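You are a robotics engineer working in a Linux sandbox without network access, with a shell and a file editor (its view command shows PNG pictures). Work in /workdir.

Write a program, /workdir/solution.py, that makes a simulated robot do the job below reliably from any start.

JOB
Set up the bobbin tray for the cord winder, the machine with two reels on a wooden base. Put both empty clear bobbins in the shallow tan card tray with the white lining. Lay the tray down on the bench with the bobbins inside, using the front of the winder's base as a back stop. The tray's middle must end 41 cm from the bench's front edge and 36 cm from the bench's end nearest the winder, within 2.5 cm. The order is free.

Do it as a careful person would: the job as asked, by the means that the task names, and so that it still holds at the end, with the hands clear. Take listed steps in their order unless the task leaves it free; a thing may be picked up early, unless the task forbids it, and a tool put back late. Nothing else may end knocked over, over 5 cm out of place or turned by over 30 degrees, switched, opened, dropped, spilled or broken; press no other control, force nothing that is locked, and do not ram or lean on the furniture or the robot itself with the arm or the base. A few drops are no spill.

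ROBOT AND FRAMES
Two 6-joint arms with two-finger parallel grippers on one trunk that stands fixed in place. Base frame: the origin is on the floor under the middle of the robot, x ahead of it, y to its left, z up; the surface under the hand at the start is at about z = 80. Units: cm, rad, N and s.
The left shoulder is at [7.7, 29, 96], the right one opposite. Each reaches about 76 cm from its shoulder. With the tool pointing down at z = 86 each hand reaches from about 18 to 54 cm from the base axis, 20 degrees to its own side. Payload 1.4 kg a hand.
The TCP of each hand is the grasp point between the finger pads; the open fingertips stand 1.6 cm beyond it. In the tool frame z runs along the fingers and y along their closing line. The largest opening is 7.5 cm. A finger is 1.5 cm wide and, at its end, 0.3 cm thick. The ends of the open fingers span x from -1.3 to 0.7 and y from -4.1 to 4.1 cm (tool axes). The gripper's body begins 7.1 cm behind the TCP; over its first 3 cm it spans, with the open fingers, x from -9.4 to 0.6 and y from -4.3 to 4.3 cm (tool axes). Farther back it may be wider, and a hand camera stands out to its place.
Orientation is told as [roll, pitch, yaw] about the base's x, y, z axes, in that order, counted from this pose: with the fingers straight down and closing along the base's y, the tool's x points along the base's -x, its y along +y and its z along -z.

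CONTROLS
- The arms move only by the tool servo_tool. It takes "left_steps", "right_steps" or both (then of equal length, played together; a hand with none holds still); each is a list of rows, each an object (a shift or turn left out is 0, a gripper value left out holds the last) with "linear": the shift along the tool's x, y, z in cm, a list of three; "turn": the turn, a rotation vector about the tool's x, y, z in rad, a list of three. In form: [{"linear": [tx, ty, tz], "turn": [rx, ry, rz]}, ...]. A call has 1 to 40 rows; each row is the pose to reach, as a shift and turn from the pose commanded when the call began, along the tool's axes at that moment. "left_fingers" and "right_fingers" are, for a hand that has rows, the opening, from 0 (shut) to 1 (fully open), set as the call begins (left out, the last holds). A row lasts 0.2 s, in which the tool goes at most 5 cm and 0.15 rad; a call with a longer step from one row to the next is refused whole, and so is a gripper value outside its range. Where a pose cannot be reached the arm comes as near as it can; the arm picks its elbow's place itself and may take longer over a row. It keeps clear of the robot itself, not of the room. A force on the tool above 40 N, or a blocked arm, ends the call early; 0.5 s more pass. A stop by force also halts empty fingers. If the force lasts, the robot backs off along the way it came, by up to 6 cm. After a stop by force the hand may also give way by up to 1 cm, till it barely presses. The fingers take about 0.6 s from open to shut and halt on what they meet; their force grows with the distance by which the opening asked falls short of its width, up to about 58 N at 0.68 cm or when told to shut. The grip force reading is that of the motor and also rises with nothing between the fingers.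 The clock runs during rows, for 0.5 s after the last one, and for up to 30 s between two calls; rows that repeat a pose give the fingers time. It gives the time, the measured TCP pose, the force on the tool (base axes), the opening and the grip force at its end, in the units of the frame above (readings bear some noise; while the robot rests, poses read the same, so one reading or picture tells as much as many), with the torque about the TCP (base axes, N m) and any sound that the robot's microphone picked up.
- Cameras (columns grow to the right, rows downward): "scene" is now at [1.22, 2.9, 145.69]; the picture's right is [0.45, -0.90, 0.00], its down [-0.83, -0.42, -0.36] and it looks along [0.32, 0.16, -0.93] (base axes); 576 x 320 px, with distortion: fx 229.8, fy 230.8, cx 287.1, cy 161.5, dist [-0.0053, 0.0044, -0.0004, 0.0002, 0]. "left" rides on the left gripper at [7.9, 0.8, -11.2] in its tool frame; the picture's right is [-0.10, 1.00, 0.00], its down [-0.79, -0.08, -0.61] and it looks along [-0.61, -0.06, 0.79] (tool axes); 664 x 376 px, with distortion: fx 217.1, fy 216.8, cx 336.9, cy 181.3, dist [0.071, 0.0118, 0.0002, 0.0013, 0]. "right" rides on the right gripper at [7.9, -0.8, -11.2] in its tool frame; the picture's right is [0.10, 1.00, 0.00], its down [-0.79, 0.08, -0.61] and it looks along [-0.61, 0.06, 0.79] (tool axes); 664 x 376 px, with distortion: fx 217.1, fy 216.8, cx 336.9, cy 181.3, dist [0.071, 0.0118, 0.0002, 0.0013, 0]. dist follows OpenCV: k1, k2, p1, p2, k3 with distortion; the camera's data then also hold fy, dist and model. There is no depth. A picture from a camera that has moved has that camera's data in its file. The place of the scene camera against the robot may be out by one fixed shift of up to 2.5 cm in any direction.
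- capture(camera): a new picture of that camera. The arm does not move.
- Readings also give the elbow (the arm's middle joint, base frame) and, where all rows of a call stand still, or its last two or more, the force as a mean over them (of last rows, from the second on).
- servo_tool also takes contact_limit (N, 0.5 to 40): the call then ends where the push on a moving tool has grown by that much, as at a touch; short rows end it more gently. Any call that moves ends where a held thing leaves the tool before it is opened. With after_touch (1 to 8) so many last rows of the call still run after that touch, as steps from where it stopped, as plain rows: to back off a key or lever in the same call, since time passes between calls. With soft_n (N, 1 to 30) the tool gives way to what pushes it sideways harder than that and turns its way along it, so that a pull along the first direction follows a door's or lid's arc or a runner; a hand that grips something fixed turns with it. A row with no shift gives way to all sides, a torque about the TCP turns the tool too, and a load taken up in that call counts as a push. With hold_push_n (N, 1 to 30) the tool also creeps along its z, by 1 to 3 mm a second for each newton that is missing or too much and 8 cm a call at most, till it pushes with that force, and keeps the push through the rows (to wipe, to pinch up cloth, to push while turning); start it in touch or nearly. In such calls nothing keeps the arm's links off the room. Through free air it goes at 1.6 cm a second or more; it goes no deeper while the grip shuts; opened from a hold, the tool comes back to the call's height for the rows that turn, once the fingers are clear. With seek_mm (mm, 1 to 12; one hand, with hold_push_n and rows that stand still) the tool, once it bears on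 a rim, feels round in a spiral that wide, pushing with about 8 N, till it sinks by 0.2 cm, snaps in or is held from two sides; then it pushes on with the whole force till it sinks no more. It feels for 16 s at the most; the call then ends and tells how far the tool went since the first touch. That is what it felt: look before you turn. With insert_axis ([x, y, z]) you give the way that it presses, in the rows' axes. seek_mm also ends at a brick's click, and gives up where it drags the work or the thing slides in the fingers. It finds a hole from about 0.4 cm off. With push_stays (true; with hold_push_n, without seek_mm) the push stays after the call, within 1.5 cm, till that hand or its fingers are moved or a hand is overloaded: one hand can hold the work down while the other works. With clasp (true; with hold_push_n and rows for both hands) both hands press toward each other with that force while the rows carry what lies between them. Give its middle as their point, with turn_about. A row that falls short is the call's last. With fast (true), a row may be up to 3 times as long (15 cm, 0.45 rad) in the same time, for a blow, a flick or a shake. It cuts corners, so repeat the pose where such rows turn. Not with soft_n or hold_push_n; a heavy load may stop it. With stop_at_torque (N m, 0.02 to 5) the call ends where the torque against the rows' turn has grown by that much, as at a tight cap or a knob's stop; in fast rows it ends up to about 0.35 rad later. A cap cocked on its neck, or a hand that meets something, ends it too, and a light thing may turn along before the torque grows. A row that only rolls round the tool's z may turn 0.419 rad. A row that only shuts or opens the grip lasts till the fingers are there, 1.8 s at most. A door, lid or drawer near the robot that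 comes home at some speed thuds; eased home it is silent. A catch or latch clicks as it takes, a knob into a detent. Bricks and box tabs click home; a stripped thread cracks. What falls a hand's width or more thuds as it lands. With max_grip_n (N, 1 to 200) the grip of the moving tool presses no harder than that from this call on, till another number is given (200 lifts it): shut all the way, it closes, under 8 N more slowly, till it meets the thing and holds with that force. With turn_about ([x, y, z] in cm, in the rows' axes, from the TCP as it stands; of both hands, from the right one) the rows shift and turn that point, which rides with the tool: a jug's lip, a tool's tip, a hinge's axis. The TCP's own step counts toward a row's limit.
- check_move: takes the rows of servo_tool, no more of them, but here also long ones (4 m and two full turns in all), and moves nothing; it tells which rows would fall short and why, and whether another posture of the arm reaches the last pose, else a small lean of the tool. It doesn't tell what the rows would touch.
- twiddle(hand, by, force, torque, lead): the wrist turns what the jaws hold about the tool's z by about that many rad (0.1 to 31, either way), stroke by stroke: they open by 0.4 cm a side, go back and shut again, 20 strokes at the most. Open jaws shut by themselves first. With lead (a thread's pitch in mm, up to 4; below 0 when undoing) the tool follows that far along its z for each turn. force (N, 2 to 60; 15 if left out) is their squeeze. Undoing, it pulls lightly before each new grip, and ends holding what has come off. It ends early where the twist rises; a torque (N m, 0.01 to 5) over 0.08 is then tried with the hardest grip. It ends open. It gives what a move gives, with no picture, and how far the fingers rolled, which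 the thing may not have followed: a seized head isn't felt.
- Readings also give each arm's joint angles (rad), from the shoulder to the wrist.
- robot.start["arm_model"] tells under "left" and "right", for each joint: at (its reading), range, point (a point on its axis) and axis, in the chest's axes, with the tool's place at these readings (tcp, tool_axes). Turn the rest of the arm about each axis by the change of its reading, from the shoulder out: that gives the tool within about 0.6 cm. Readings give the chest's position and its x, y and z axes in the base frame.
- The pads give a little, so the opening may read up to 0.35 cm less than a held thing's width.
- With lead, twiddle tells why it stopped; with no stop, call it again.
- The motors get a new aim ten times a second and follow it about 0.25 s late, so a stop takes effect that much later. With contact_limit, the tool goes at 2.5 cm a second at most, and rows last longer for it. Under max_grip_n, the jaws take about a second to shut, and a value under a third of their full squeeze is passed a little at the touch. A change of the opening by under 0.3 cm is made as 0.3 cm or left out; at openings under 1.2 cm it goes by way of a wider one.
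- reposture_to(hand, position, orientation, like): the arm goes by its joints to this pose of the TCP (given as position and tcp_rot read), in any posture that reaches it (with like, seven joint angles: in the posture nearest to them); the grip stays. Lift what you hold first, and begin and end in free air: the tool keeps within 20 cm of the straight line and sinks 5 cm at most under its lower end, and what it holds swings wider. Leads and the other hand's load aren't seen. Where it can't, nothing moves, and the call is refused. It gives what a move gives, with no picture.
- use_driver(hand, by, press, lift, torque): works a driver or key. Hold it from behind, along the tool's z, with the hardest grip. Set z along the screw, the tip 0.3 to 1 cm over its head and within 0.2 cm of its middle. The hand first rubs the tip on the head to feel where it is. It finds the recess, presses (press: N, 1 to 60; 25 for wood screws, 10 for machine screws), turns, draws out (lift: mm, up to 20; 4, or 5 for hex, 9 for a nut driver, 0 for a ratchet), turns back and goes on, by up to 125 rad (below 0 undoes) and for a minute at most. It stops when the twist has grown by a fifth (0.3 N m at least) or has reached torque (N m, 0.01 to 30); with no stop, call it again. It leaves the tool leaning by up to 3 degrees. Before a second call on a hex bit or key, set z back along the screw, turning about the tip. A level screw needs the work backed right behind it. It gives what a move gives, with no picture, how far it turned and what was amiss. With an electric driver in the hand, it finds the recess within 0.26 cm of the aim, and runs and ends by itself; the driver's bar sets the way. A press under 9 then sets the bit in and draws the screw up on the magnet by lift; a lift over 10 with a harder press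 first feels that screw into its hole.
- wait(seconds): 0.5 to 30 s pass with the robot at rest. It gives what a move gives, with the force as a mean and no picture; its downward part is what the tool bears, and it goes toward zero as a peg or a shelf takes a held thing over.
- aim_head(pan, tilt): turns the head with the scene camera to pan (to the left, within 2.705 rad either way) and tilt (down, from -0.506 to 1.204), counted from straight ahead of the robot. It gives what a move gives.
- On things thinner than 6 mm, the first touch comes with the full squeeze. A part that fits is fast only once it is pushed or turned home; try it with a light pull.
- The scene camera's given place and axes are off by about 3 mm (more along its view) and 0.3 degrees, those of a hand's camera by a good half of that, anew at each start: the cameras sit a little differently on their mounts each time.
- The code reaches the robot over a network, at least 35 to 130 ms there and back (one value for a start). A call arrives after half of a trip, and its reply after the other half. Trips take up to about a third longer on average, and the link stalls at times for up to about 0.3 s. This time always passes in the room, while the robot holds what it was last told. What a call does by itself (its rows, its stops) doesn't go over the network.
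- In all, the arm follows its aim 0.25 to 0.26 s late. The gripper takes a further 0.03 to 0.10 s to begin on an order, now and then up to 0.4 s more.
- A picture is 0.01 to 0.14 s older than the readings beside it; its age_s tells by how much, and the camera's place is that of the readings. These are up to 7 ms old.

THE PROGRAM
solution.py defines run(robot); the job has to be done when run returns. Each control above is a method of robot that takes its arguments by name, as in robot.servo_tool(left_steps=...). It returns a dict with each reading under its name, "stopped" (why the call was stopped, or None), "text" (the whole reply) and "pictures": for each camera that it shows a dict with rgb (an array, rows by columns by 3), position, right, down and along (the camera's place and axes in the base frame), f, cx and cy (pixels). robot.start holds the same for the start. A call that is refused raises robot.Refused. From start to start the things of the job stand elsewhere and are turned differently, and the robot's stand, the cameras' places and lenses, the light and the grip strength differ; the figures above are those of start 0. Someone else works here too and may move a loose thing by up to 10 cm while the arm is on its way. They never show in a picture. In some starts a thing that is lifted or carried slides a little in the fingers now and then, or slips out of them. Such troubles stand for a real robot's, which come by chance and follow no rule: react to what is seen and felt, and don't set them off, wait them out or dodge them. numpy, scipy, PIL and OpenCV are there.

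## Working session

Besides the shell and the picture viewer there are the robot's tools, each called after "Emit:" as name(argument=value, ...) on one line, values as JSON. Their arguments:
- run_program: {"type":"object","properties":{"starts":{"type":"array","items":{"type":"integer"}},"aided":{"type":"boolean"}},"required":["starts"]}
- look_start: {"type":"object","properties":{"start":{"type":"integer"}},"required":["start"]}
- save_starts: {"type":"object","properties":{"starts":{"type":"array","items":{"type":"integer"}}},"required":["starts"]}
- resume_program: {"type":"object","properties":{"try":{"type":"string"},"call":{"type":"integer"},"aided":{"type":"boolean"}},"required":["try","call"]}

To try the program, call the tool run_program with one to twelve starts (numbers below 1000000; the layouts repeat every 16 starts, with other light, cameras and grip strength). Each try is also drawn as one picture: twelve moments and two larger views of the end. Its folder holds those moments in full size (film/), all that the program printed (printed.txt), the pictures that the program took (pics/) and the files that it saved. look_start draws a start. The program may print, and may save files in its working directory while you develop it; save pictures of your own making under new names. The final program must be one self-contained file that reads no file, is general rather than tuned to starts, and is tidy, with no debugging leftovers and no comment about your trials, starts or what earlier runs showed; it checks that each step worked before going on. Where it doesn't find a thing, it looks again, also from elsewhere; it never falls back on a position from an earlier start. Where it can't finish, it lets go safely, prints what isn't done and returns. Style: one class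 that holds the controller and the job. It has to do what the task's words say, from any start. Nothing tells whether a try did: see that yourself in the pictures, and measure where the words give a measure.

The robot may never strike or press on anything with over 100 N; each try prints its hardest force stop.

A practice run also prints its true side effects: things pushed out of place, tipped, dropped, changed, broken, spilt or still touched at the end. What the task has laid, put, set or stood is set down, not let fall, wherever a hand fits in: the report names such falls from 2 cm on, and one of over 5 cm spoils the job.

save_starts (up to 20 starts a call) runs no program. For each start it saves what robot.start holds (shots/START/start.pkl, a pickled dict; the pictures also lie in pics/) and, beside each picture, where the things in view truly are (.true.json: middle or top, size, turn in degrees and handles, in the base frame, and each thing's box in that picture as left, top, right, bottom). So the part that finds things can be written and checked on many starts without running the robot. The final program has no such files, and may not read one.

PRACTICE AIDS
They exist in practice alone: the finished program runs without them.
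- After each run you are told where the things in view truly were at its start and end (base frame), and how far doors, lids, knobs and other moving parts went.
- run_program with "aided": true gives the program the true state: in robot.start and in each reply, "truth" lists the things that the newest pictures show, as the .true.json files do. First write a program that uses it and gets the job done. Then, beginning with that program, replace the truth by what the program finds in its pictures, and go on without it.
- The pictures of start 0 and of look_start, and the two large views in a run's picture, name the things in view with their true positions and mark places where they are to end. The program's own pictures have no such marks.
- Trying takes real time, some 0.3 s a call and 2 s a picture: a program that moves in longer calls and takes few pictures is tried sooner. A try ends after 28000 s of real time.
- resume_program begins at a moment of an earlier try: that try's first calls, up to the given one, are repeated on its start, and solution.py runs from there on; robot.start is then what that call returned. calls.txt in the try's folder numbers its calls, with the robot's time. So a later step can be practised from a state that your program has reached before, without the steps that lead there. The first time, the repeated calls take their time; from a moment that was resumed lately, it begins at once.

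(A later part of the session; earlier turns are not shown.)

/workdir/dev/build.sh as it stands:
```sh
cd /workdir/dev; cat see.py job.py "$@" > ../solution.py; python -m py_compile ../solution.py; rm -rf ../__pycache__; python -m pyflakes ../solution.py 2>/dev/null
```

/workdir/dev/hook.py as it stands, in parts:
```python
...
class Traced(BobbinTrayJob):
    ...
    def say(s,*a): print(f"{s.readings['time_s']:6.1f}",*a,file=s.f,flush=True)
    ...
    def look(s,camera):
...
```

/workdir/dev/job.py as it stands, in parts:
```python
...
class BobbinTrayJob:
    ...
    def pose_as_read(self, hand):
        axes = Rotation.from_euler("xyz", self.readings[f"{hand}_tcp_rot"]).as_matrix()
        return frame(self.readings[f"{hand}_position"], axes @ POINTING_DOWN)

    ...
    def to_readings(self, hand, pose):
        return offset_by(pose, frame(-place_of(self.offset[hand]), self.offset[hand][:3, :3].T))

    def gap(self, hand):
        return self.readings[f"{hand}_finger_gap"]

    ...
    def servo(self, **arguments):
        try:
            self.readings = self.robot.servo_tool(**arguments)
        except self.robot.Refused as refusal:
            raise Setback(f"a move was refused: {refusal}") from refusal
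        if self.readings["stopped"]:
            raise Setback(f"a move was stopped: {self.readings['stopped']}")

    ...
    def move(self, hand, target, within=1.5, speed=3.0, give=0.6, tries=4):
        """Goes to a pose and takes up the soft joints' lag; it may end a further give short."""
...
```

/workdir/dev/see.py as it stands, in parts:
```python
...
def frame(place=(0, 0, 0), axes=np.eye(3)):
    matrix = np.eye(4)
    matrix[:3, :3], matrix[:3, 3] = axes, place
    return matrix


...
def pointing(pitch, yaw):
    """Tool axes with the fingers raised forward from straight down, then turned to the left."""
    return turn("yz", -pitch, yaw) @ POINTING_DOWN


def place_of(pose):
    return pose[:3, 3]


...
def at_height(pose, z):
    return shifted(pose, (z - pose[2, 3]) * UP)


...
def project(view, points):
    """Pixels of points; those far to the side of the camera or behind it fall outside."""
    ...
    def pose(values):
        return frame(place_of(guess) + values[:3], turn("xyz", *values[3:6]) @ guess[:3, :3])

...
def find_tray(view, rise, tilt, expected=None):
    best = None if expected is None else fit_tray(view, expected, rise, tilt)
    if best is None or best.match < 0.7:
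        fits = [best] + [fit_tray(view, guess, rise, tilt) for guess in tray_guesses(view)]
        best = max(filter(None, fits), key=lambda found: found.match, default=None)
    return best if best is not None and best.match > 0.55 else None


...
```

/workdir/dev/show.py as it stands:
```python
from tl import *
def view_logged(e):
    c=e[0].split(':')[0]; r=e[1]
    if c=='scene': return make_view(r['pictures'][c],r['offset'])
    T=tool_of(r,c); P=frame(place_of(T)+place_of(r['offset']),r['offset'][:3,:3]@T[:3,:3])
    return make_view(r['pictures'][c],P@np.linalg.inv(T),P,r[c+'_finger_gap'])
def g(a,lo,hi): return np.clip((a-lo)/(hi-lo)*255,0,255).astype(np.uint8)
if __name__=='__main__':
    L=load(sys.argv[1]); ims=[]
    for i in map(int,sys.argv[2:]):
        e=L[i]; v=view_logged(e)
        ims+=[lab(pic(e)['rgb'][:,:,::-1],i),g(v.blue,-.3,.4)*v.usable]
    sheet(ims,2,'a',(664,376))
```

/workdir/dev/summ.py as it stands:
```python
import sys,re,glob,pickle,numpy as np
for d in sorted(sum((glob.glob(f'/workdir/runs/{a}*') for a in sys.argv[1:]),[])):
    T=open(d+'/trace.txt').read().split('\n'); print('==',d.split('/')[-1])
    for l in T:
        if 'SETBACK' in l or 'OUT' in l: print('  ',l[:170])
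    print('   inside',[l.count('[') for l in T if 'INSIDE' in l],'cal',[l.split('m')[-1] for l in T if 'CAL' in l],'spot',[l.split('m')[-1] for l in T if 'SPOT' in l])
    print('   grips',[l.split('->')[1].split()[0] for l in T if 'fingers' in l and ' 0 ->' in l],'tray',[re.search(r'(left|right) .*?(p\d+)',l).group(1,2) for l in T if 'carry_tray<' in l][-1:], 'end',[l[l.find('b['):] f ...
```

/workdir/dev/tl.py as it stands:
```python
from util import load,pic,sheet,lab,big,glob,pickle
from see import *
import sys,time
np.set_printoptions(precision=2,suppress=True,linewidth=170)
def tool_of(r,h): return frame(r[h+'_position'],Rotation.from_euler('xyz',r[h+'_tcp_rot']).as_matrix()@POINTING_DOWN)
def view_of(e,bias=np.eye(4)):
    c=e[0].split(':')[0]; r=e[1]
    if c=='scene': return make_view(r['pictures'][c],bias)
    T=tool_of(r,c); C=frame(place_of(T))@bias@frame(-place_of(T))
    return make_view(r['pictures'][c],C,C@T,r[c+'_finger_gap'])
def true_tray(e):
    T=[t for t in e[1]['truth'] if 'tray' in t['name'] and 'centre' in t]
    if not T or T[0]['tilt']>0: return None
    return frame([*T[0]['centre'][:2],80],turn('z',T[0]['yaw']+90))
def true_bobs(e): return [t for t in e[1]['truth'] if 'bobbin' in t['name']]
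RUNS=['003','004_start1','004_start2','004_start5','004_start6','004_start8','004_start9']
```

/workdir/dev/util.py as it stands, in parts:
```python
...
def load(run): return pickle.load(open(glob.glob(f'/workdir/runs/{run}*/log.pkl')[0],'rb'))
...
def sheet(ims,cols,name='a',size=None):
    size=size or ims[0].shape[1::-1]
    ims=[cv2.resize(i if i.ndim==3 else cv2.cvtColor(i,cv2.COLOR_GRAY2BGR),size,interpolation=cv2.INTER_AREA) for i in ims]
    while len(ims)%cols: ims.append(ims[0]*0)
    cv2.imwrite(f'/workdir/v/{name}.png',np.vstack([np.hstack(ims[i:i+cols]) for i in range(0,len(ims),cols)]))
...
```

Emit:
run_program(starts=[1,0,5,8], aided=true)

```text
start 1: the program ran to its end; ended at 250 s after 147 calls; force stops 0; side effects: none; picture: runs/008_start1/film.png
truly, at the start (base frame, cm): empty bobbin middle [46.4, -17.4, 82.2], turned -112.0 degrees; kraft sample tray top [37.0, 0.1, 80.2], turned -90.0 degrees; empty bobbin middle [45.2, 8.1, 82.2], turned 1.0 degrees; kraft sample tray middle [37.0, 0.1, 81.9], turned -90.0 degrees; packing bench middle [68.8, -70.0, 40.0], turned -90.0 degrees; calculator middle [33.0, 20.0, 81.0], turned -96.0 degrees; rubber stamp middle [45.0, 23.0, 83.9], turned -82.0 degrees; blue cord cone middle [60.5, -30.0, 86.2], turned -90.0 degrees; wrapped ivory spool middle [55.4, -35.7, 81.4], turned 46.0 degrees; bead jar lid middle [59.0, 23.0, 88.9], turned -80.0 degrees; bead jar middle [59.0, 23.0, 84.6], turned -80.0 degrees; blossom twin pack middle [58.5, -41.1, 81.4], turned -52.0 degrees; wrapped coral spool middle [53.8, -46.4, 81.4], turned 72.0 degrees; wrapped lilac spool middle [52.7, -50.9, 81.4], turned 174.0 degrees
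truly, at the end (base frame, cm): empty bobbin middle [64.8, -9.6, 82.5], turned -123.0 degrees; kraft sample tray top [65.0, -6.7, 80.2], turned -91.0 degrees; empty bobbin middle [64.3, -4.2, 82.5], turned -1.0 degrees; kraft sample tray middle [65.1, -6.7, 81.9], turned -91.0 degrees; packing bench middle [68.8, -70.0, 40.0], turned -90.0 degrees; calculator middle [33.0, 20.0, 81.0], turned -96.0 degrees; rubber stamp middle [45.0, 23.0, 83.9], turned -82.0 degrees; order card middle [35.0, -60.0, 80.0], turned -90.0 degrees; wrapped ivory spool middle [55.4, -35.7, 81.4], turned 46.0 degrees; wrapped coral spool middle [53.8, -46.4, 81.4], turned 72.0 degrees; wrapped lilac spool middle [52.7, -50.9, 81.4], turned 174.0 degrees; bead jar lid middle [59.0, 23.0, 88.9], turned -80.0 degrees; blue cord cone middle [60.5, -30.0, 86.2], turned -90.0 degrees; blossom twin pack middle [58.5, -41.1, 81.4], turned -52.0 degrees; bead jar middle [59.0, 23.0, 84.6], turned -80.0 degrees; clear pack of orange cord middle [58.7, -53.6, 81.5], turned -90.0 degrees
truly, parts that move: supply reel crank turns from 0 (shut) to 360 (open) degrees: 0 at the start, 0 to 0 on the way, 0 at the end; counter reset button slides from 0 (shut) to 2 (open) mm: -0 at the start, -0 to -0 on the way, -0 at the end; winder crank turns from 0 (shut) to 360 (open) degrees: 0 at the start, 0 to 0 on the way, 0 at the end; left cone cupboard door turns from 0 (shut) to 108 (open) degrees: 0 at the start, 0 to 0 on the way, 0 at the end
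Setback: no bobbin is where one was expected.
Setback: a bobbin is out of reach.
Done: both bobbins are in the tray, 0.8 cm from the asked place.

start 0: the program ran to its end; ended at 157 s after 97 calls; force stops 0; side effects: none; picture: runs/008_start0/film.png
truly, at the start (base frame, cm): empty bobbin middle [47.9, -19.7, 82.2], turned -68.0 degrees; kraft sample tray top [40.7, -2.9, 80.2], turned -90.0 degrees; empty bobbin middle [50.8, 13.1, 82.2], turned 38.0 degrees; kraft sample tray middle [40.7, -2.9, 81.9], turned -90.0 degrees; packing bench middle [68.8, -70.0, 40.0], turned -90.0 degrees; calculator middle [33.0, 20.0, 81.0], turned -96.0 degrees; rubber stamp middle [45.0, 23.0, 83.9], turned -82.0 degrees; order card middle [35.0, -60.0, 80.0], turned -90.0 degrees; bead jar lid middle [59.0, 23.0, 88.9], turned -80.0 degrees; wrapped lilac spool middle [52.7, -50.9, 81.4], turned 174.0 degrees; bead jar middle [59.0, 23.0, 84.6], turned -80.0 degrees; wrapped coral spool middle [53.8, -46.4, 81.4], turned 72.0 degrees; wrapped ivory spool middle [55.4, -35.7, 81.4], turned 46.0 degrees; blossom twin pack middle [58.5, -41.1, 81.4], turned -52.0 degrees; wrapped dusky rose spool middle [54.9, -64.2, 81.5], turned -17.0 degrees; clear pack of orange cord middle [58.7, -53.6, 81.5], turned -90.0 degrees
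truly, at the end (base frame, cm): empty bobbin middle [64.7, -10.3, 82.5], turned -78.0 degrees; kraft sample tray top [65.0, -6.9, 80.2], turned -91.0 degrees; empty bobbin middle [63.8, -5.9, 81.7], turned -90.0 degrees; kraft sample tray middle [65.0, -6.9, 81.9], turned -91.0 degrees; packing bench middle [68.8, -70.0, 40.0], turned -90.0 degrees; calculator middle [33.0, 20.0, 81.0], turned -96.0 degrees; rubber stamp middle [45.0, 23.0, 83.9], turned -82.0 degrees; order card middle [35.0, -60.0, 80.0], turned -90.0 degrees; wrapped coral spool middle [53.8, -46.4, 81.4], turned 72.0 degrees; wrapped ivory spool middle [55.4, -35.7, 81.4], turned 46.0 degrees; wrapped lilac spool middle [52.7, -50.9, 81.4], turned 174.0 degrees; bead jar lid middle [59.0, 23.0, 88.9], turned -80.0 degrees; blossom twin pack middle [58.5, -41.1, 81.4], turned -52.0 degrees; blue cord cone middle [60.5, -30.0, 86.2], turned -90.0 degrees; bead jar middle [59.0, 23.0, 84.6], turned -80.0 degrees; clear pack of orange cord middle [58.7, -53.6, 81.5], turned -90.0 degrees
truly, parts that move: winder crank turns from 0 (shut) to 360 (open) degrees: 0 at the start, 0 to 0 on the way, 0 at the end; supply reel crank turns from 0 (shut) to 360 (open) degrees: 0 at the start, 0 to 0 on the way, 0 at the end; counter reset button slides from 0 (shut) to 2 (open) mm: -0 at the start, -0 to -0 on the way, -0 at the end
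Done: both bobbins are in the tray, 1.2 cm from the asked place.

start 5: the program ran to its end; ended at 164 s after 100 calls; force stops 0; side effects: none; picture: runs/008_start5/film.png
truly, at the start (base frame, cm): empty bobbin middle [40.3, -30.5, 82.2], turned -68.0 degrees; kraft sample tray top [37.8, -12.2, 80.2], turned -90.0 degrees; empty bobbin middle [43.8, 13.4, 82.2], turned 166.0 degrees; kraft sample tray middle [37.8, -12.2, 81.9], turned -90.0 degrees; packing bench middle [68.8, -70.0, 40.0], turned -90.0 degrees; calculator middle [33.0, 20.0, 81.0], turned -96.0 degrees; rubber stamp middle [45.0, 23.0, 83.9], turned -82.0 degrees; wrapped ivory spool middle [55.4, -35.7, 81.4], turned 46.0 degrees; blue cord cone middle [60.5, -30.0, 86.2], turned -90.0 degrees; bead jar lid middle [59.0, 23.0, 88.9], turned -80.0 degrees; wrapped coral spool middle [53.8, -46.4, 81.4], turned 72.0 degrees; blossom twin pack middle [58.5, -41.1, 81.4], turned -52.0 degrees; bead jar middle [59.0, 23.0, 84.6], turned -80.0 degrees; wrapped lilac spool middle [52.7, -50.9, 81.4], turned 174.0 degrees; order card middle [35.0, -60.0, 80.0], turned -90.0 degrees; camel twin pack middle [65.9, -40.3, 81.4], turned -52.0 degrees
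truly, at the end (base frame, cm): empty bobbin middle [64.8, -9.7, 82.5], turned -68.0 degrees; kraft sample tray top [65.1, -6.2, 80.2], turned -90.0 degrees; empty bobbin middle [64.8, -3.7, 82.5], turned 146.0 degrees; kraft sample tray middle [65.2, -6.2, 81.9], turned -90.0 degrees; packing bench middle [68.8, -70.0, 40.0], turned -90.0 degrees; calculator middle [33.0, 20.0, 81.0], turned -96.0 degrees; rubber stamp middle [45.0, 23.0, 83.9], turned -82.0 degrees; order card middle [35.0, -60.0, 80.0], turned -90.0 degrees; wrapped coral spool middle [53.8, -46.4, 81.4], turned 72.0 degrees; wrapped lilac spool middle [52.7, -50.9, 81.4], turned 174.0 degrees; wrapped ivory spool middle [55.4, -35.7, 81.4], turned 46.0 degrees; bead jar lid middle [59.0, 23.0, 88.9], turned -80.0 degrees; blossom twin pack middle [58.5, -41.1, 81.4], turned -52.0 degrees; blue cord cone middle [60.5, -30.0, 86.2], turned -90.0 degrees; bead jar middle [59.0, 23.0, 84.6], turned -80.0 degrees; clear pack of orange cord middle [58.7, -53.6, 81.5], turned -90.0 degrees
truly, parts that move: winder crank turns from 0 (shut) to 360 (open) degrees: 0 at the start, 0 to 0 on the way, 0 at the end; supply reel crank turns from 0 (shut) to 360 (open) degrees: 0 at the start, 0 to 0 on the way, 0 at the end; counter reset button slides from 0 (shut) to 2 (open) mm: -0 at the start, -0 to -0 on the way, -0 at the end
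Done: both bobbins are in the tray, 1.4 cm from the asked place.

start 8: the program ran to its end; ended at 308 s after 169 calls; force stops 0; side effects: none; picture: runs/008_start8/film.png
truly, at the start (base frame, cm): empty bobbin middle [42.8, -18.7, 82.2], turned 113.0 degrees; kraft sample tray top [35.2, -0.3, 80.2], turned -90.0 degrees; empty bobbin middle [40.9, 15.4, 82.2], turned 42.0 degrees; kraft sample tray middle [35.2, -0.3, 81.9], turned -90.0 degrees; packing bench middle [63.8, -70.0, 40.0], turned -90.0 degrees; calculator middle [28.0, 20.0, 81.0], turned -96.0 degrees; rubber stamp middle [40.0, 23.0, 83.9], turned -82.0 degrees; blue cord cone middle [55.5, -30.0, 86.2], turned -90.0 degrees; bead jar lid middle [54.0, 23.0, 88.9], turned -80.0 degrees; wrapped ivory spool middle [50.4, -35.7, 81.4], turned 46.0 degrees; bead jar middle [54.0, 23.0, 84.6], turned -80.0 degrees; blossom twin pack middle [53.5, -41.1, 81.4], turned -52.0 degrees; winder crank middle [71.1, -10.5, 92.8], turned to 0.0 degrees (shut 0.0, open 360.0); wrapped coral spool middle [48.8, -46.4, 81.4], turned 72.0 degrees
truly, at the end (base frame, cm): empty bobbin middle [59.8, -9.5, 82.5], turned 103.0 degrees; kraft sample tray top [60.0, -6.3, 80.2], turned -91.0 degrees; empty bobbin middle [59.8, -3.6, 82.5], turned 116.0 degrees; kraft sample tray middle [60.0, -6.3, 81.9], turned -91.0 degrees; packing bench middle [63.8, -70.0, 40.0], turned -90.0 degrees; calculator middle [28.0, 20.0, 81.0], turned -96.0 degrees; rubber stamp middle [40.0, 23.0, 83.9], turned -82.0 degrees; wrapped ivory spool middle [50.4, -35.7, 81.4], turned 46.0 degrees; wrapped coral spool middle [48.8, -46.4, 81.4], turned 72.0 degrees; order card middle [30.0, -60.0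, 80.0], turned -90.0 degrees; wrapped lilac spool middle [47.7, -50.9, 81.4], turned 174.0 degrees; blue cord cone middle [55.5, -30.0, 86.2], turned -90.0 degrees; blossom twin pack middle [53.5, -41.1, 81.4], turned -52.0 degrees; bead jar lid middle [54.0, 23.0, 88.9], turned -80.0 degrees; bead jar middle [54.0, 23.0, 84.6], turned -80.0 degrees; clear pack of orange cord middle [53.7, -53.6, 81.5], turned -90.0 degrees
truly, parts that move: winder crank turns from 0 (shut) to 360 (open) degrees: 0 at the start, 0 to 0 on the way, 0 at the end; supply reel crank turns from 0 (shut) to 360 (open) degrees: 0 at the start, 0 to 0 on the way, 0 at the end; counter reset button slides from 0 (shut) to 2 (open) mm: -0 at the start, -0 to -0 on the way, -0 at the end
Setback: no bobbin is where one was expected.
Setback: no bobbin is where one was expected.
Not done: 1 of the 2 bobbins seen in the tray.
```

```bash
cd /workdir/dev; python summ.py 008; echo; awk '$1>70 && $1<130' ../runs/008_start0/trace.txt | cut -c1-190
```

```text
== 008_start0
   inside [0, 1, 2, 2] cal ['0.75', '0.74', '0.74', '0.69', '0.71'] spot ['0.95', '0.95', '0.92', '0.93', '0.93', '0.90']
   grips ['2.6', '2.74', '0.25'] tray [('left', 'p45')] end 0
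== 008_start1
    196.5 SETBACK no bobbin is where one was expected
    230.7 SETBACK a bobbin is out of reach
   inside [0, 1, 2, 1, 1, 1, 2] cal ['0.77', '0.78', '0.77', '0.71', '0.76', '0.76', '0.76', '0.74'] spot ['0.91', '0.92', '0.87', '0.91', '0.90', '0.89']
   grips ['2.67', '2.62', '0.22'] tray [('left', 'p50')] end 0
== 008_start5
   inside [0, 1, 2, 2] cal ['0.70', '0.77', '0.72', '0.66', '0.73'] spot ['0.89', '0.89', '0.85', '0.90', '0.89', '0.87']
   grips ['2.74', '2.66', '0.22'] tray [('left', 'p45')] end 0
== 008_start8
     72.0 SETBACK no bobbin is where one was expected
    239.9 SETBACK no bobbin is where one was expected
   inside [0, 1, 1, 1, 2, 0, 1, 1] cal ['0.75', '0.73', '0.73', '0.73', '0.71', '0.73', '0.74', '0.73'] spot ['0.94', '0.95', '0.94', '0.91', '0.90', '0.85', '0.84']
   grips ['2.69', '2.69', '0.24'] tray [('left', 'p45')] end 0

  70.3   pick_bobbin<bring_bobbin left [53.46 13.87 83.17] p15 y-10 err [-0.2   0.07 -0.34] 0.6 F [-2.3, 0.7, -0.5] gap 5.3  
  71.3   pick_bobbin<bring_bobbin left [53.46 13.87 83.17] p15 y-10 err [-0.11  0.07 -0.16] 0.5 F [4.8, -2.6, -1.6] gap 5.3  
  74.2   fingers left 0 -> 2.74 17.3
  75.8   carry_bobbin<bring_bobbin left [53.37 13.9  87.77] p15 y-10 err [-0.1   0.12 -0.7 ] 0.6 F [2.5, -1.8, -1.6] gap 2.74  
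  76.7   carry_bobbin<bring_bobbin left [53.37 13.9  87.77] p15 y-10 err [-0.01 -0.09  0.15] 0.2 F [9.1, -4.0, -1.1] gap 2.74  
  79.9   carry_bobbin<bring_bobbin left [42.55  0.11 87.77] p15 y-0 err [0.27 0.11 0.26] 0.8 F [-2.2, 3.1, -1.0] gap 2.43  
  79.9 look 11 left carry_bobbin<bring_bobbin bobbin[40.4 -6.3 82.5]y-77.0t0 bobbin[41.3  0.2 89.9]y56.0t42 tray[40.7 -2.9 81.9]y-90.0t0
  81.0   set_down<carry_bobbin left [42.79  0.18 88.03] p15 y-0 err [ 0.08 -0.    0.53] 0.6 F [-1.5, 2.7, -1.3] gap 2.43  
  83.0   set_down<carry_bobbin left [42.79  0.18 83.14] p15 y-0 err [ 0.17 -0.15  0.72] 0.5 F [0.4, 1.0, 2.0] gap 2.43  
  83.9   set_down<carry_bobbin left [42.79  0.18 83.14] p15 y-0 err [ 0.02  0.01 -0.12] 0.2 F [-1.4, 2.1, 1.5] gap 2.43  
  85.5   fingers left 3.7 -> 3.72 0.1
  86.8   withdraw<park left [42.13  0.31 84.68] p14 y-0 err [-0.19  0.38 -1.32] 1.6 F [0.1, 0.1, -3.0] gap 3.72  
  88.0   withdraw<park left [42.13  0.31 84.68] p14 y-0 err [ 0.1  -0.1   0.26] 0.2 F [5.5, -4.5, -1.7] gap 3.72  
  90.1   withdraw<park left [39.2   0.18 97.  ] p14 y0 err [-0.08 -0.06 -0.06] 0.5 F [0.0, 1.7, -2.4] gap 3.72  
  93.6   park<look_around left [ 27.  38. 102.] p20 y15 err [-0.29 -0.1  -0.07] 0.6 F [-0.7, -2.9, -3.6] gap 3.72  
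  95.2   fingers left 7.5 -> 7.5 0.0
  96.2 look 12 scene look_around<survey bobbin[40.4 -6.3 82.5]y-77.0t0 bobbin[39.4  0.  81.7]y91.0t90 tray[40.7 -2.9 81.9]y-90.0t0
  96.2 SURVEY tray [42.55 -2.9  80.  ] 0.3 m0.75 stop [67.15 -6.13 80.  ] goal [65.95 -6.13 80.  ] [ 57.47 -35.38  81.47]L48 m0.74
 102.3   work_with<work_with left [38.49 -2.9  97.  ] p15 y-0 err [0.19 0.21 0.86] 1.3 F [-3.7, 5.6, -3.3] gap 7.5  
 102.3 look 13 left calibrate<calibrate bobbin[40.4 -6.3 82.5]y-77.0t0 bobbin[39.4  0.  81.7]y91.0t90 tray[40.7 -2.9 81.9]y-90.0t0
 102.3 CAL left [ 2.86  0.66 -0.25] [ 2.25  1.64 -0.4 ] m0.74
 102.3 INSIDE [-0.32 -3.32  2.45] [-1.02  2.99  1.7 ]
 104.4   fingers left 2.6 -> 2.62 0.1
 106.3   bring_tray<run left [38.5   5.62 88.1 ] p45 y0 err [-0.06 -0.13 -0.54] 1.0 F [3.2, -4.1, 0.3] gap 2.62  
 107.2   bring_tray<run left [38.5   5.62 88.1 ] p45 y0 err [-0.08  0.02 -0.03] 0.4 F [3.8, -3.4, -1.8] gap 2.62  
 107.2 look 14 left calibrate<calibrate bobbin[40.4 -6.3 82.5]y-77.0t0 bobbin[39.4  0.  81.7]y91.0t90 tray[40.7 -2.9 81.9]y-90.0t0
 107.2 CAL left [ 2.18  0.8  -0.16] [2.72 1.26 0.9 ] m0.69
 109.2   bring_tray<run left [40.5   5.62 86.1 ] p45 y0 err [-0.27  0.27  0.41] 0.8 F [-2.9, 2.8, 0.5] gap 2.62  
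 110.1   bring_tray<run left [40.5   5.62 86.1 ] p45 y0 err [ 0.09 -0.08  0.  ] 0.4 F [-2.9, 1.5, 0.9] gap 2.62  
 111.7   bring_tray<run left [40.5   5.62 82.6 ] p45 y0 err [ 0.31 -0.39  0.46] 0.8 F [0.5, -1.4, 3.0] gap 2.62  
 112.6   bring_tray<run left [40.5   5.62 82.6 ] p45 y0 err [ 0.04 -0.15 -0.05] 0.3 F [-0.8, 0.3, 1.2] gap 2.62  
 114.8   fingers left 0 -> 0.25 28.0
 116.1   carry_tray<bring_tray left [40.54  5.57 85.52] p45 y0 err [-0.58  0.63 -1.43] 2.4 F [0.7, -0.4, -3.7] gap 0.25  
 117.3   carry_tray<bring_tray left [40.54  5.57 85.52] p45 y0 err [-0.02  0.12  0.04] 0.3 F [3.1, -3.9, -2.3] gap 0.25  
 118.7   carry_tray<bring_tray left [40.59  2.35 85.32] p45 y-0 err [ 0.2  -0.15  0.89] 1.1 F [-2.7, 4.0, -0.8] gap 0.25  
 123.2   carry_tray<bring_tray left [63.19  2.35 85.32] p45 y-0 err [ 0.01 -0.29  0.61] 0.8 F [-7.9, 4.9, 0.0] gap 0.25  
 124.2   set_down<carry_tray left [63.19  2.35 85.93] p45 y-0 err [ 0.06 -0.   -0.1 ] 0.2 F [-2.6, 1.1, 0.6] gap 0.25  
 125.7   set_down<carry_tray left [63.19  2.35 82.32] p45 y-0 err [ 0.04 -0.04  0.54] 0.2 F [-0.3, 0.5, 1.5] gap 0.25  
 126.7   set_down<carry_tray left [63.19  2.35 82.32] p45 y-0 err [ 0.32 -0.15  0.43] 0.9 F [-0.4, -0.5, 2.4] gap 0.25  
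 128.4   carry_tray<bring_tray left [65.89  2.35 82.75] p45 y-0 err [-0.52 -0.13  0.11] 0.7 F [-11.2, 5.6, 2.2] gap 0.25  
 129.5   carry_tray<bring_tray left [65.89  2.35 82.75] p45 y-0 err [-0.46 -0.12  0.12] 1.2 F [-10.2, 3.2, 4.4] gap 0.25  
```

```bash
cd /workdir/dev; grep -E "SURVEY|INSIDE|SETBACK|CAL|look " ../runs/008_start1/trace.txt | cut -c1-170 | tail -32; echo;  grep -E "SURVEY|INSIDE|SETBACK|CAL" ../runs/008_start8/trace.txt | cut -c1-190
```

```text
 154.6 look 18 scene look_around<search_bobbin bobbin[64.8 -9.6 82.5]y-123.0t0 bobbin[64.3 -4.2 82.5]y-1.0t0 tray[65.1 -6.7 81.9]y-91.0t0
 157.0 look 19 scene look_around<search_bobbin bobbin[64.8 -9.6 82.5]y-123.0t0 bobbin[64.3 -4.2 82.5]y-1.0t0 tray[65.1 -6.7 81.9]y-91.0t0
 161.1 look 20 left look_around<search_bobbin bobbin[64.8 -9.6 82.5]y-123.0t0 bobbin[64.3 -4.2 82.5]y-1.0t0 tray[65.1 -6.7 81.9]y-91.0t0
 164.8 look 21 left look_around<search_bobbin bobbin[64.8 -9.6 82.5]y-123.0t0 bobbin[64.3 -4.2 82.5]y-1.0t0 tray[65.1 -6.7 81.9]y-91.0t0
 168.5 look 22 left look_around<search_bobbin bobbin[64.8 -9.6 82.5]y-123.0t0 bobbin[64.3 -4.2 82.5]y-1.0t0 tray[65.1 -6.7 81.9]y-91.0t0
 177.0 look 23 right look_around<search_bobbin bobbin[64.8 -9.6 82.5]y-123.0t0 bobbin[64.3 -4.2 82.5]y-1.0t0 tray[65.1 -6.7 81.9]y-91.0t0
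 180.0 look 24 right look_around<search_bobbin bobbin[64.8 -9.6 82.5]y-123.0t0 bobbin[64.3 -4.2 82.5]y-1.0t0 tray[65.1 -6.7 81.9]y-91.0t0
 184.2 look 25 right look_around<search_bobbin bobbin[64.8 -9.6 82.5]y-123.0t0 bobbin[64.3 -4.2 82.5]y-1.0t0 tray[65.1 -6.7 81.9]y-91.0t0
 193.5 look 26 right calibrate<calibrate bobbin[64.8 -9.6 82.5]y-123.0t0 bobbin[64.3 -4.2 82.5]y-1.0t0 tray[65.1 -6.7 81.9]y-91.0t0
 193.5 CAL right [-1.26 -0.51 -0.29] [ 0.4   3.7  -1.34] m0.76
 193.5 INSIDE [ 0.33 -2.99  2.45]
 196.5 look 27 right spot_bobbin<spot_bobbin bobbin[64.8 -9.6 82.5]y-123.0t0 bobbin[64.3 -4.2 82.5]y-1.0t0 tray[65.1 -6.7 81.9]y-91.0t0
 196.5 SETBACK no bobbin is where one was expected
 202.3 look 28 scene look_around<survey bobbin[64.8 -9.6 82.5]y-123.0t0 bobbin[64.3 -4.2 82.5]y-1.0t0 tray[65.1 -6.7 81.9]y-91.0t0
 202.3 SURVEY tray [63.66 -6.25 80.  ] -0.8 m0.77 stop [63.62 -5.92 80.  ] goal [62.94 -5.92 80.  ] [ 54.31 -35.14  81.46]L45 m0.77
 207.3 look 29 right calibrate<calibrate bobbin[64.8 -9.6 82.5]y-123.0t0 bobbin[64.3 -4.2 82.5]y-1.0t0 tray[65.1 -6.7 81.9]y-91.0t0
 207.3 CAL right [-1.25 -0.46 -0.31] [ 0.32  3.73 -1.4 ] m0.76
 207.3 INSIDE [ 0.33 -2.99  2.45]
 213.7 look 30 scene look_around<search_bobbin bobbin[64.8 -9.6 82.5]y-123.0t0 bobbin[64.3 -4.2 82.5]y-1.0t0 tray[65.1 -6.7 81.9]y-91.0t0
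 216.4 look 31 scene look_around<search_bobbin bobbin[64.8 -9.6 82.5]y-123.0t0 bobbin[64.3 -4.2 82.5]y-1.0t0 tray[65.1 -6.7 81.9]y-91.0t0
 219.2 look 32 scene look_around<search_bobbin bobbin[64.8 -9.6 82.5]y-123.0t0 bobbin[64.3 -4.2 82.5]y-1.0t0 tray[65.1 -6.7 81.9]y-91.0t0
 223.0 look 33 left look_around<search_bobbin bobbin[64.8 -9.6 82.5]y-123.0t0 bobbin[64.3 -4.2 82.5]y-1.0t0 tray[65.1 -6.7 81.9]y-91.0t0
 226.9 look 34 left look_around<search_bobbin bobbin[64.8 -9.6 82.5]y-123.0t0 bobbin[64.3 -4.2 82.5]y-1.0t0 tray[65.1 -6.7 81.9]y-91.0t0
 230.7 look 35 left look_around<search_bobbin bobbin[64.8 -9.6 82.5]y-123.0t0 bobbin[64.3 -4.2 82.5]y-1.0t0 tray[65.1 -6.7 81.9]y-91.0t0
 230.7 SETBACK a bobbin is out of reach
 238.5 look 36 scene look_around<survey bobbin[64.8 -9.6 82.5]y-123.0t0 bobbin[64.3 -4.2 82.5]y-1.0t0 tray[65.1 -6.7 81.9]y-91.0t0
 238.5 SURVEY tray [63.65 -6.24 80.  ] -0.8 m0.77 stop [63.62 -5.92 80.  ] goal [62.94 -5.92 80.  ] [ 54.34 -35.17  81.46]L45 m0.77
 243.2 look 37 right calibrate<calibrate bobbin[64.8 -9.6 82.5]y-123.0t0 bobbin[64.3 -4.2 82.5]y-1.0t0 tray[65.1 -6.7 81.9]y-91.0t0
 243.2 CAL right [-1.26 -0.48 -0.32] [ 0.37  3.73 -1.35] m0.74
 243.2 INSIDE [ 0.33 -2.99  2.45] [-0.32  2.65  2.45]
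 249.6 look 38 scene look_around<survey bobbin[64.8 -9.6 82.5]y-123.0t0 bobbin[64.3 -4.2 82.5]y-1.0t0 tray[65.1 -6.7 81.9]y-91.0t0
 249.6 SURVEY tray [63.65 -6.24 80.  ] -0.8 m0.77 stop [63.62 -5.92 80.  ] goal [62.94 -5.92 80.  ] [ 54.31 -35.17  81.46]L45 m0.77

   9.0 SURVEY tray [36.23 -1.68 80.  ] 0.2 m0.69 stop [61.5  -7.47 80.  ] goal [60.23 -7.47 80.  ] [ 44.05 -20.1   82.2 ]S m0.92 [42.02 13.95 82.2 ]S m0.83 [ 51.1  -36.39  82.2 ]S m0.69
  17.9 CAL right [ 1.31 -1.01  0.46] [-1.16  0.53 -2.02] m0.75
  17.9 INSIDE
  56.7 SURVEY tray [36.22 -1.67 80.  ] 0.1 m0.70 stop [61.5  -7.47 80.  ] goal [60.23 -7.47 80.  ] [42.03 14.02 82.2 ]S m0.85 [ 51.26 -36.53  82.21]S m0.66
  62.4 CAL left [ 1.44 -1.17  0.63] [-1.84 -0.45  1.03] m0.73
  62.4 INSIDE [-0.32 -2.99  2.45]
  62.4 INSIDE [-0.32 -2.99  2.45]
  72.0 SETBACK no bobbin is where one was expected
  80.0 SURVEY tray [36.22 -1.67 80.  ] 0.3 m0.70 stop [61.5  -7.47 80.  ] goal [60.23 -7.47 80.  ] [37.48 10.26 82.2 ]S m0.91 [ 51.29 -36.51  82.2 ]S m0.63
  85.8 CAL left [ 1.47 -1.17  0.57] [-1.88 -0.49  1.2 ] m0.73
  85.8 INSIDE [-0.32 -2.99  2.45]
 126.4 SURVEY tray [36.23 -1.69 80.  ] 0.3 m0.70 stop [61.5  -7.47 80.  ] goal [60.23 -7.47 80.  ] [ 51.21 -36.45  82.21]S m0.65
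 132.1 CAL left [ 1.43 -1.15  0.56] [-1.93 -0.51  1.07] m0.73
 132.1 INSIDE [-0.32 -2.99  2.45] [-0.32  2.99  2.45]
 136.2 CAL left [ 0.78 -1.62  0.82] [-1.14 -0.97  2.29] m0.71
 173.3 SURVEY tray [61.01 -7.54 80.  ] -0.5 m0.78 stop [61.5  -7.47 80.  ] goal [60.23 -7.47 80.  ] [ 51.79 -36.94  81.45]L46 m0.69
 179.7 CAL left [ 1.22 -1.67  0.94] [-0.16  0.37  2.47] m0.73
 179.7 INSIDE
 236.7 CAL right [ 1.28 -1.27  0.53] [ 0.02  0.91 -1.65] m0.74
 236.7 INSIDE [ 0.   -3.32  2.45]
 239.9 SETBACK no bobbin is where one was expected
 245.9 SURVEY tray [61.01 -7.57 80.  ] -0.5 m0.78 stop [61.5  -7.47 80.  ] goal [60.23 -7.47 80.  ] [ 51.84 -36.96  81.45]L46 m0.67
 252.5 CAL left [ 1.12 -1.79  0.99] [-0.11  0.28  2.49] m0.73
 252.5 INSIDE [ 0.   -3.32  2.45]
 307.8 SURVEY tray [61.01 -7.57 80.  ] -0.6 m0.79 stop [61.5  -7.47 80.  ] goal [60.23 -7.47 80.  ] [ 51.33 -36.6   82.21]S m0.67
```

```bash
cd /workdir/dev; grep -E "look .*calibrate" ../runs/008_start8/trace.txt | cut -c1-60 | tail -4;  grep -E "look .*calibrate" ../runs/008_start1/trace.txt | cut -c1-60 | tail -5; python - <<'E'
from show import *
def crop(e,tag):
    v=view_logged(e); tr=find_tray(v,1.5,6,e[1]['tray'])
    u=project(v,place_of(tr.pose)+[0,0,2]).astype(int); x0=max(0,u[0]-110); y0=max(0,u[1]-62)
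    w=np.s_[y0:y0+124,x0:x0+220]
    return [lab(cv2.resize(i,(660,372),interpolation=cv2.INTER_CUBIC),tag) for i in (pic(e)['rgb'][:,:,::-1][w],g(v.blue,-.25,.35)[w])]
L=load('008_start0'); ims=[lab(pic(L[i])['rgb'][:,:,::-1],i) for i in (10,11)]
L=load('008_start8'); I=[i for i,e in enumerate(L) if 'calibrate' in e[0]]; ims+=crop(L[I[-3]],I[-3])+crop(L[I[-1]],I[-1])
L=load('008_start1'); ims+=crop(L[26],26)
sheet(ims,2,'a',(664,376))
E
```

```text
 136.2 look 18 left calibrate<calibrate bobbin[34.9 -3.5 82.
 179.7 look 20 left calibrate<calibrate bobbin[59.8 -9.5 82.
 236.7 look 31 right calibrate<calibrate bobbin[59.8 -9.5 82
 252.5 look 34 left calibrate<calibrate bobbin[59.8 -9.5 82.
 103.8 look 14 left calibrate<calibrate bobbin[36.8 -2.9 82.
 145.7 look 16 right calibrate<calibrate bobbin[64.8 -9.6 82
 193.5 look 26 right calibrate<calibrate bobbin[64.8 -9.6 82
 207.3 look 29 right calibrate<calibrate bobbin[64.8 -9.6 82
 243.2 look 37 right calibrate<calibrate bobbin[64.8 -9.6 82
```

View /workdir/v/a.png

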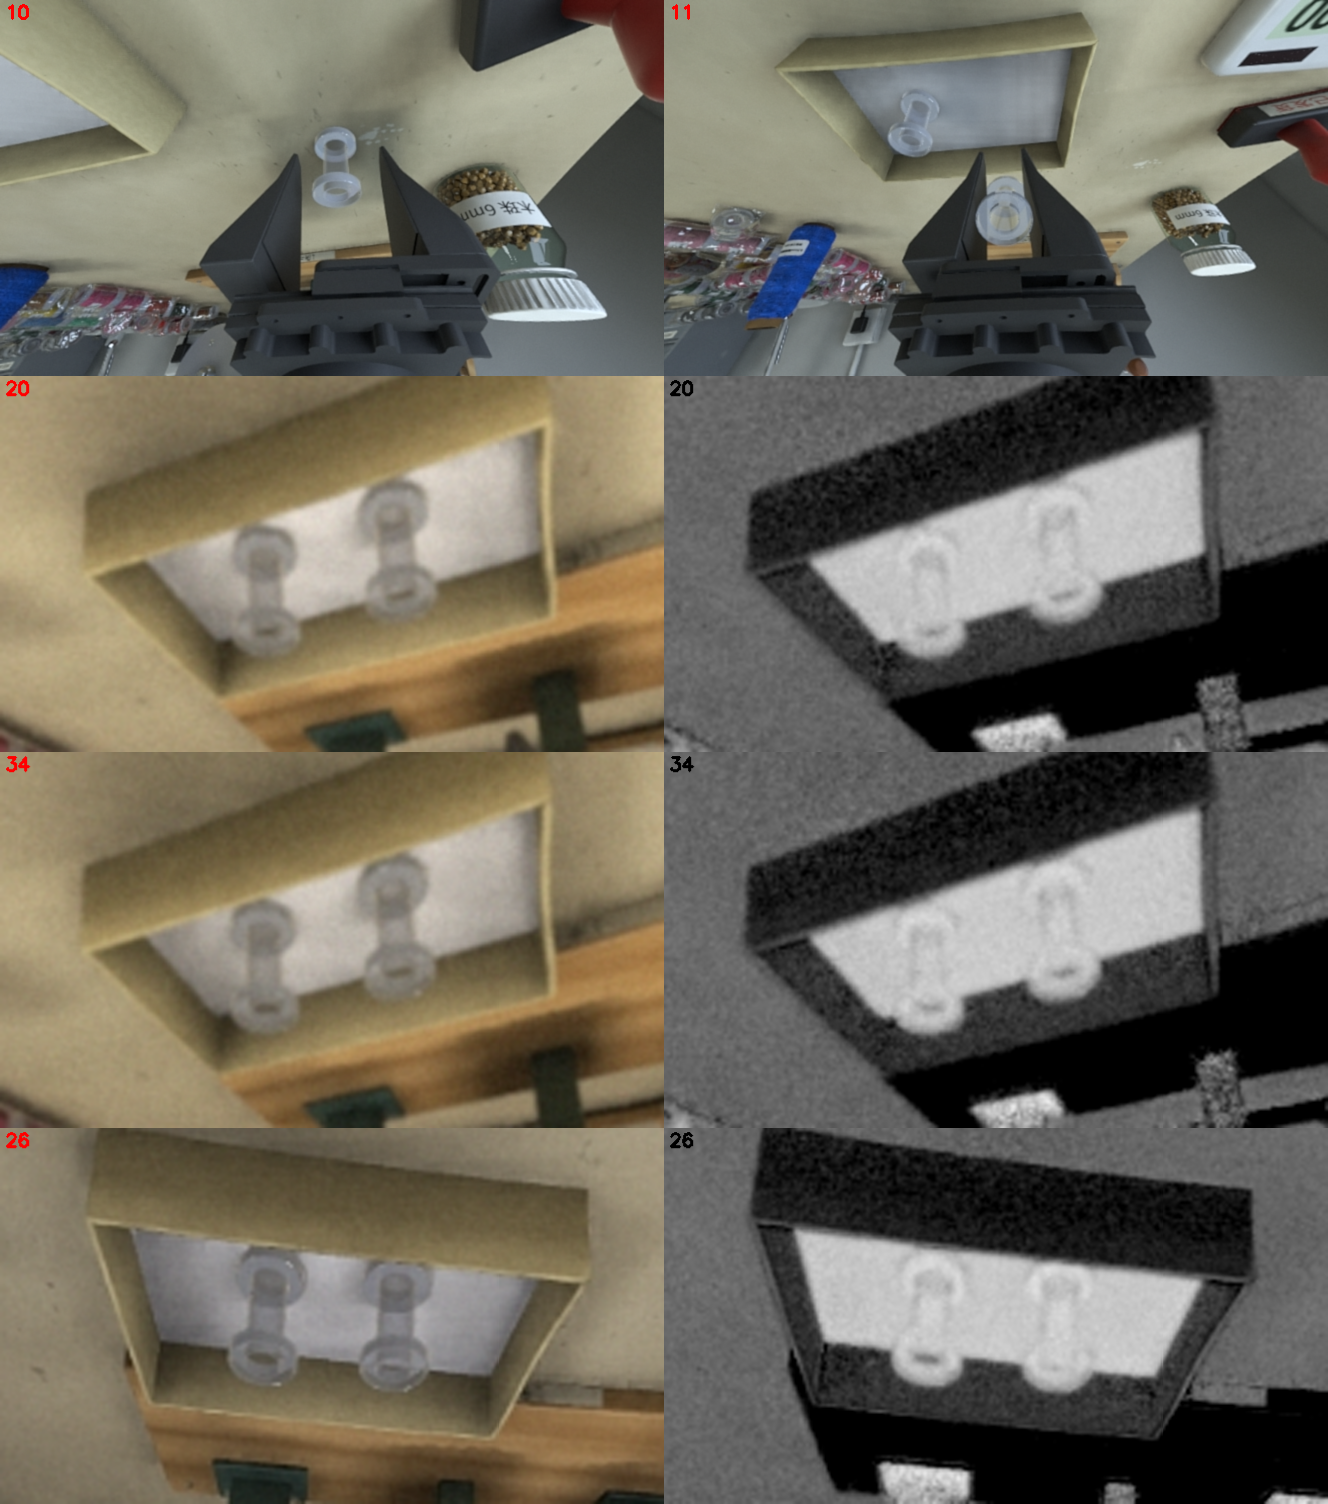

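```bash
cd /workdir/dev; sed -n 44,58p ../runs/008_start0/calls.txt | cut -c1-160; cat > sc_carry.py <<'E'

def scenario(j):
    def go():
        j.offset['left']=frame([2.86,0.66,-0.25],Rotation.from_rotvec(np.radians([2.25,1.64,-0.4])).as_matrix())
        j.look('left')
        j.move('left',at_height(j.pose('left'),90.5),within=0.4,speed=1.5)
        j.look('left')
        j.move('left',frame([42.55,0.11,90.5],pointing(15,0)),within=0.8,speed=2.0)
        j.look('left')
        j.move('left',frame([50.55,8.11,90.5],pointing(15,0)),within=0.8,speed=2.0)
        j.look('left')
    j.run=go
E
sh build.sh hook.py sc_carry.py
```

```text
44 67.9 s capture
45 69.4 s servo_tool
46 70.3 s servo_tool
47 71.3 s servo_tool
48 74.2 s servo_tool
49 75.8 s servo_tool
50 76.7 s servo_tool
51 79.9 s servo_tool
52 79.9 s capture
53 81.0 s servo_tool
54 83.0 s servo_tool
55 83.9 s servo_tool
56 85.5 s servo_tool
57 86.8 s servo_tool
58 88.0 s servo_tool
```

Emit:
resume_program(try="008_start0", call=50, aided=true)

```text
start 0: the program ran to its end; ended at 84 s after 8 calls; force stops 0; side effects: bobbin is still touched; picture: runs/009_start0/film.png
truly, at the start (base frame, cm): empty bobbin middle [47.9, -19.7, 82.2], turned -68.0 degrees; kraft sample tray top [40.7, -2.9, 80.2], turned -90.0 degrees; empty bobbin middle [50.8, 13.1, 82.2], turned 38.0 degrees; kraft sample tray middle [40.7, -2.9, 81.9], turned -90.0 degrees; packing bench middle [68.8, -70.0, 40.0], turned -90.0 degrees; calculator middle [33.0, 20.0, 81.0], turned -96.0 degrees; rubber stamp middle [45.0, 23.0, 83.9], turned -82.0 degrees; order card middle [35.0, -60.0, 80.0], turned -90.0 degrees; bead jar lid middle [59.0, 23.0, 88.9], turned -80.0 degrees; wrapped lilac spool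 middle [52.7, -50.9, 81.4], turned 174.0 degrees; bead jar middle [59.0, 23.0, 84.6], turned -80.0 degrees; wrapped coral spool middle [53.8, -46.4, 81.4], turned 72.0 degrees; wrapped ivory spool middle [55.4, -35.7, 81.4], turned 46.0 degrees; blossom twin pack middle [58.5, -41.1, 81.4], turned -52.0 degrees; wrapped dusky rose spool middle [54.9, -64.2, 81.5], turned -17.0 degrees; clear pack of orange cord middle [58.7, -53.6, 81.5], turned -90.0 degrees
truly, at the end (base frame, cm): empty bobbin middle [40.4, -6.3, 82.5], turned -77.0 degrees; kraft sample tray top [40.7, -2.9, 80.2], turned -90.0 degrees; empty bobbin middle [47.9, 7.8, 90.1], turned 48.0 degrees; kraft sample tray middle [40.7, -2.9, 81.9], turned -90.0 degrees; packing bench middle [68.8, -70.0, 40.0], turned -90.0 degrees; rubber stamp middle [45.0, 23.0, 83.9], turned -82.0 degrees; bead jar lid middle [59.0, 23.0, 88.9], turned -80.0 degrees; bead jar middle [59.0, 23.0, 84.6], turned -80.0 degrees; calculator middle [33.0, 20.0, 81.0], turned -96.0 degrees; counter reset button middle [74.6, 2.0, 94.4], slid to -0.0 (shut 0.0, open 0.2); supply reel crank middle [76.1, 14.5, 92.8], turned to 0.0 degrees (shut 0.0, open 360.0); order card middle [35.0, -60.0, 80.0], turned -90.0 degrees; winder crank middle [76.1, -10.5, 92.8], turned to 0.0 degrees (shut 0.0, open 360.0); wrapped coral spool middle [53.8, -46.4, 81.4], turned 72.0 degrees; wrapped ivory spool middle [55.4, -35.7, 81.4], turned 46.0 degrees; wrapped lilac spool middle [52.7, -50.9, 81.4], turned 174.0 degrees
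truly, parts that move: winder crank turns from 0 (shut) to 360 (open) degrees: 0 at the start, 0 to 0 on the way, 0 at the end; supply reel crank turns from 0 (shut) to 360 (open) degrees: 0 at the start, 0 to 0 on the way, 0 at the end; counter reset button slides from 0 (shut) to 2 (open) mm: -0 at the start, -0 to -0 on the way, -0 at the end
```

```bash
cd /workdir/dev; cut -c1-190 ../runs/009_start0/trace.txt
```

```text
  76.7 look 0 left go<run bobbin[40.4 -6.3 82.5]y-77.0t0 bobbin[50.9 13.3 87.1]y38.0t1 tray[40.7 -2.9 81.9]y-90.0t0
  78.2   go<run left [53.4  13.66 90.5 ] p14 y-10 err [ 0.07  0.16 -0.01] 0.3 F [7.2, -2.9, -0.6] gap 2.74  
  78.2 look 1 left go<run bobbin[40.4 -6.3 82.5]y-77.0t0 bobbin[50.9 13.3 89.5]y38.0t1 tray[40.7 -2.9 81.9]y-90.0t0
  80.9   go<run left [42.55  0.11 90.5 ] p15 y-0 err [0.1  0.13 0.23] 0.4 F [0.1, -0.1, -1.8] gap 2.72  
  80.9 look 2 left go<run bobbin[40.4 -6.3 82.5]y-77.0t0 bobbin[40.4  0.3 90. ]y48.0t1 tray[40.7 -2.9 81.9]y-90.0t0
  83.0   go<run left [50.55  8.11 90.5 ] p15 y-0 err [-0.04 -0.27  0.91] 1.5 F [-7.2, 2.6, -1.9] gap 2.72  
  83.9   go<run left [50.55  8.11 90.5 ] p15 y-0 err [-0.05  0.01  0.23] 0.2 F [-2.5, 2.1, -0.1] gap 2.72  
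  83.9 look 3 left go<run bobbin[40.4 -6.3 82.5]y-77.0t0 bobbin[47.9  7.8 90.1]y48.0t1 tray[40.7 -2.9 81.9]y-90.0t0
```

```bash
cd /workdir/dev; cat > sc_carry.py <<'E'

def scenario(j):
    def go():
        j.offset['left']=frame([2.86,0.66,-0.25],Rotation.from_rotvec(np.radians([2.25,1.64,-0.4])).as_matrix())
        h='left'; target=frame([42.55,0.11,87.77],pointing(15,0))
        step=np.linalg.inv(j.pose_as_read(h))@j.to_readings(h,target)
        rot=Rotation.from_matrix(step[:3,:3]).as_rotvec()
        P=lambda s: frame(s*place_of(step),Rotation.from_rotvec(s*rot).as_matrix())
        S=np.linspace(0,1,9)
        for a,b in zip(S,S[1:]):
            d=np.linalg.inv(P(a))@P(b)
            j.servo(left_steps=[{'linear':place_of(d).tolist(),'turn':Rotation.from_matrix(d[:3,:3]).as_rotvec().tolist()}])
            j.say(place_of(j.pose(h)),j.gap(h)); j.look(h)
    j.run=go
E
sh build.sh hook.py sc_carry.py
```

```text
(no output)
```

Emit:
resume_program(try="008_start0", call=50, aided=true)

```text
start 0: the program ran to its end; ended at 84 s after 16 calls; force stops 0; side effects: bobbin is still touched; picture: runs/010_start0/film.png
truly, at the start (base frame, cm): empty bobbin middle [47.9, -19.7, 82.2], turned -68.0 degrees; kraft sample tray top [40.7, -2.9, 80.2], turned -90.0 degrees; empty bobbin middle [50.8, 13.1, 82.2], turned 38.0 degrees; kraft sample tray middle [40.7, -2.9, 81.9], turned -90.0 degrees; packing bench middle [68.8, -70.0, 40.0], turned -90.0 degrees; calculator middle [33.0, 20.0, 81.0], turned -96.0 degrees; rubber stamp middle [45.0, 23.0, 83.9], turned -82.0 degrees; order card middle [35.0, -60.0, 80.0], turned -90.0 degrees; bead jar lid middle [59.0, 23.0, 88.9], turned -80.0 degrees; wrapped lilac spool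 middle [52.7, -50.9, 81.4], turned 174.0 degrees; bead jar middle [59.0, 23.0, 84.6], turned -80.0 degrees; wrapped coral spool middle [53.8, -46.4, 81.4], turned 72.0 degrees; wrapped ivory spool middle [55.4, -35.7, 81.4], turned 46.0 degrees; blossom twin pack middle [58.5, -41.1, 81.4], turned -52.0 degrees; wrapped dusky rose spool middle [54.9, -64.2, 81.5], turned -17.0 degrees; clear pack of orange cord middle [58.7, -53.6, 81.5], turned -90.0 degrees
truly, at the end (base frame, cm): empty bobbin middle [40.4, -6.3, 82.5], turned -77.0 degrees; kraft sample tray top [40.7, -2.9, 80.2], turned -90.0 degrees; empty bobbin middle [40.5, 0.3, 87.5], turned 48.0 degrees; kraft sample tray middle [40.7, -2.9, 81.9], turned -90.0 degrees; packing bench middle [68.8, -70.0, 40.0], turned -90.0 degrees; calculator middle [33.0, 20.0, 81.0], turned -96.0 degrees; rubber stamp middle [45.0, 23.0, 83.9], turned -82.0 degrees; bead jar lid middle [59.0, 23.0, 88.9], turned -80.0 degrees; bead jar middle [59.0, 23.0, 84.6], turned -80.0 degrees; order card middle [35.0, -60.0, 80.0], turned -90.0 degrees; counter reset button middle [74.6, 2.0, 94.4], slid to -0.0 (shut 0.0, open 0.2); blue cord cone middle [60.5, -30.0, 86.2], turned -90.0 degrees; wrapped coral spool middle [53.8, -46.4, 81.4], turned 72.0 degrees; wrapped ivory spool middle [55.4, -35.7, 81.4], turned 46.0 degrees; wrapped lilac spool middle [52.7, -50.9, 81.4], turned 174.0 degrees; winder crank middle [76.1, -10.5, 92.8], turned to 0.0 degrees (shut 0.0, open 360.0)
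truly, parts that move: supply reel crank turns from 0 (shut) to 360 (open) degrees: 0 at the start, 0 to 0 on the way, 0 at the end; counter reset button slides from 0 (shut) to 2 (open) mm: -0 at the start, -0 to -0 on the way, -0 at the end; winder crank turns from 0 (shut) to 360 (open) degrees: 0 at the start, 0 to 0 on the way, 0 at the end
```

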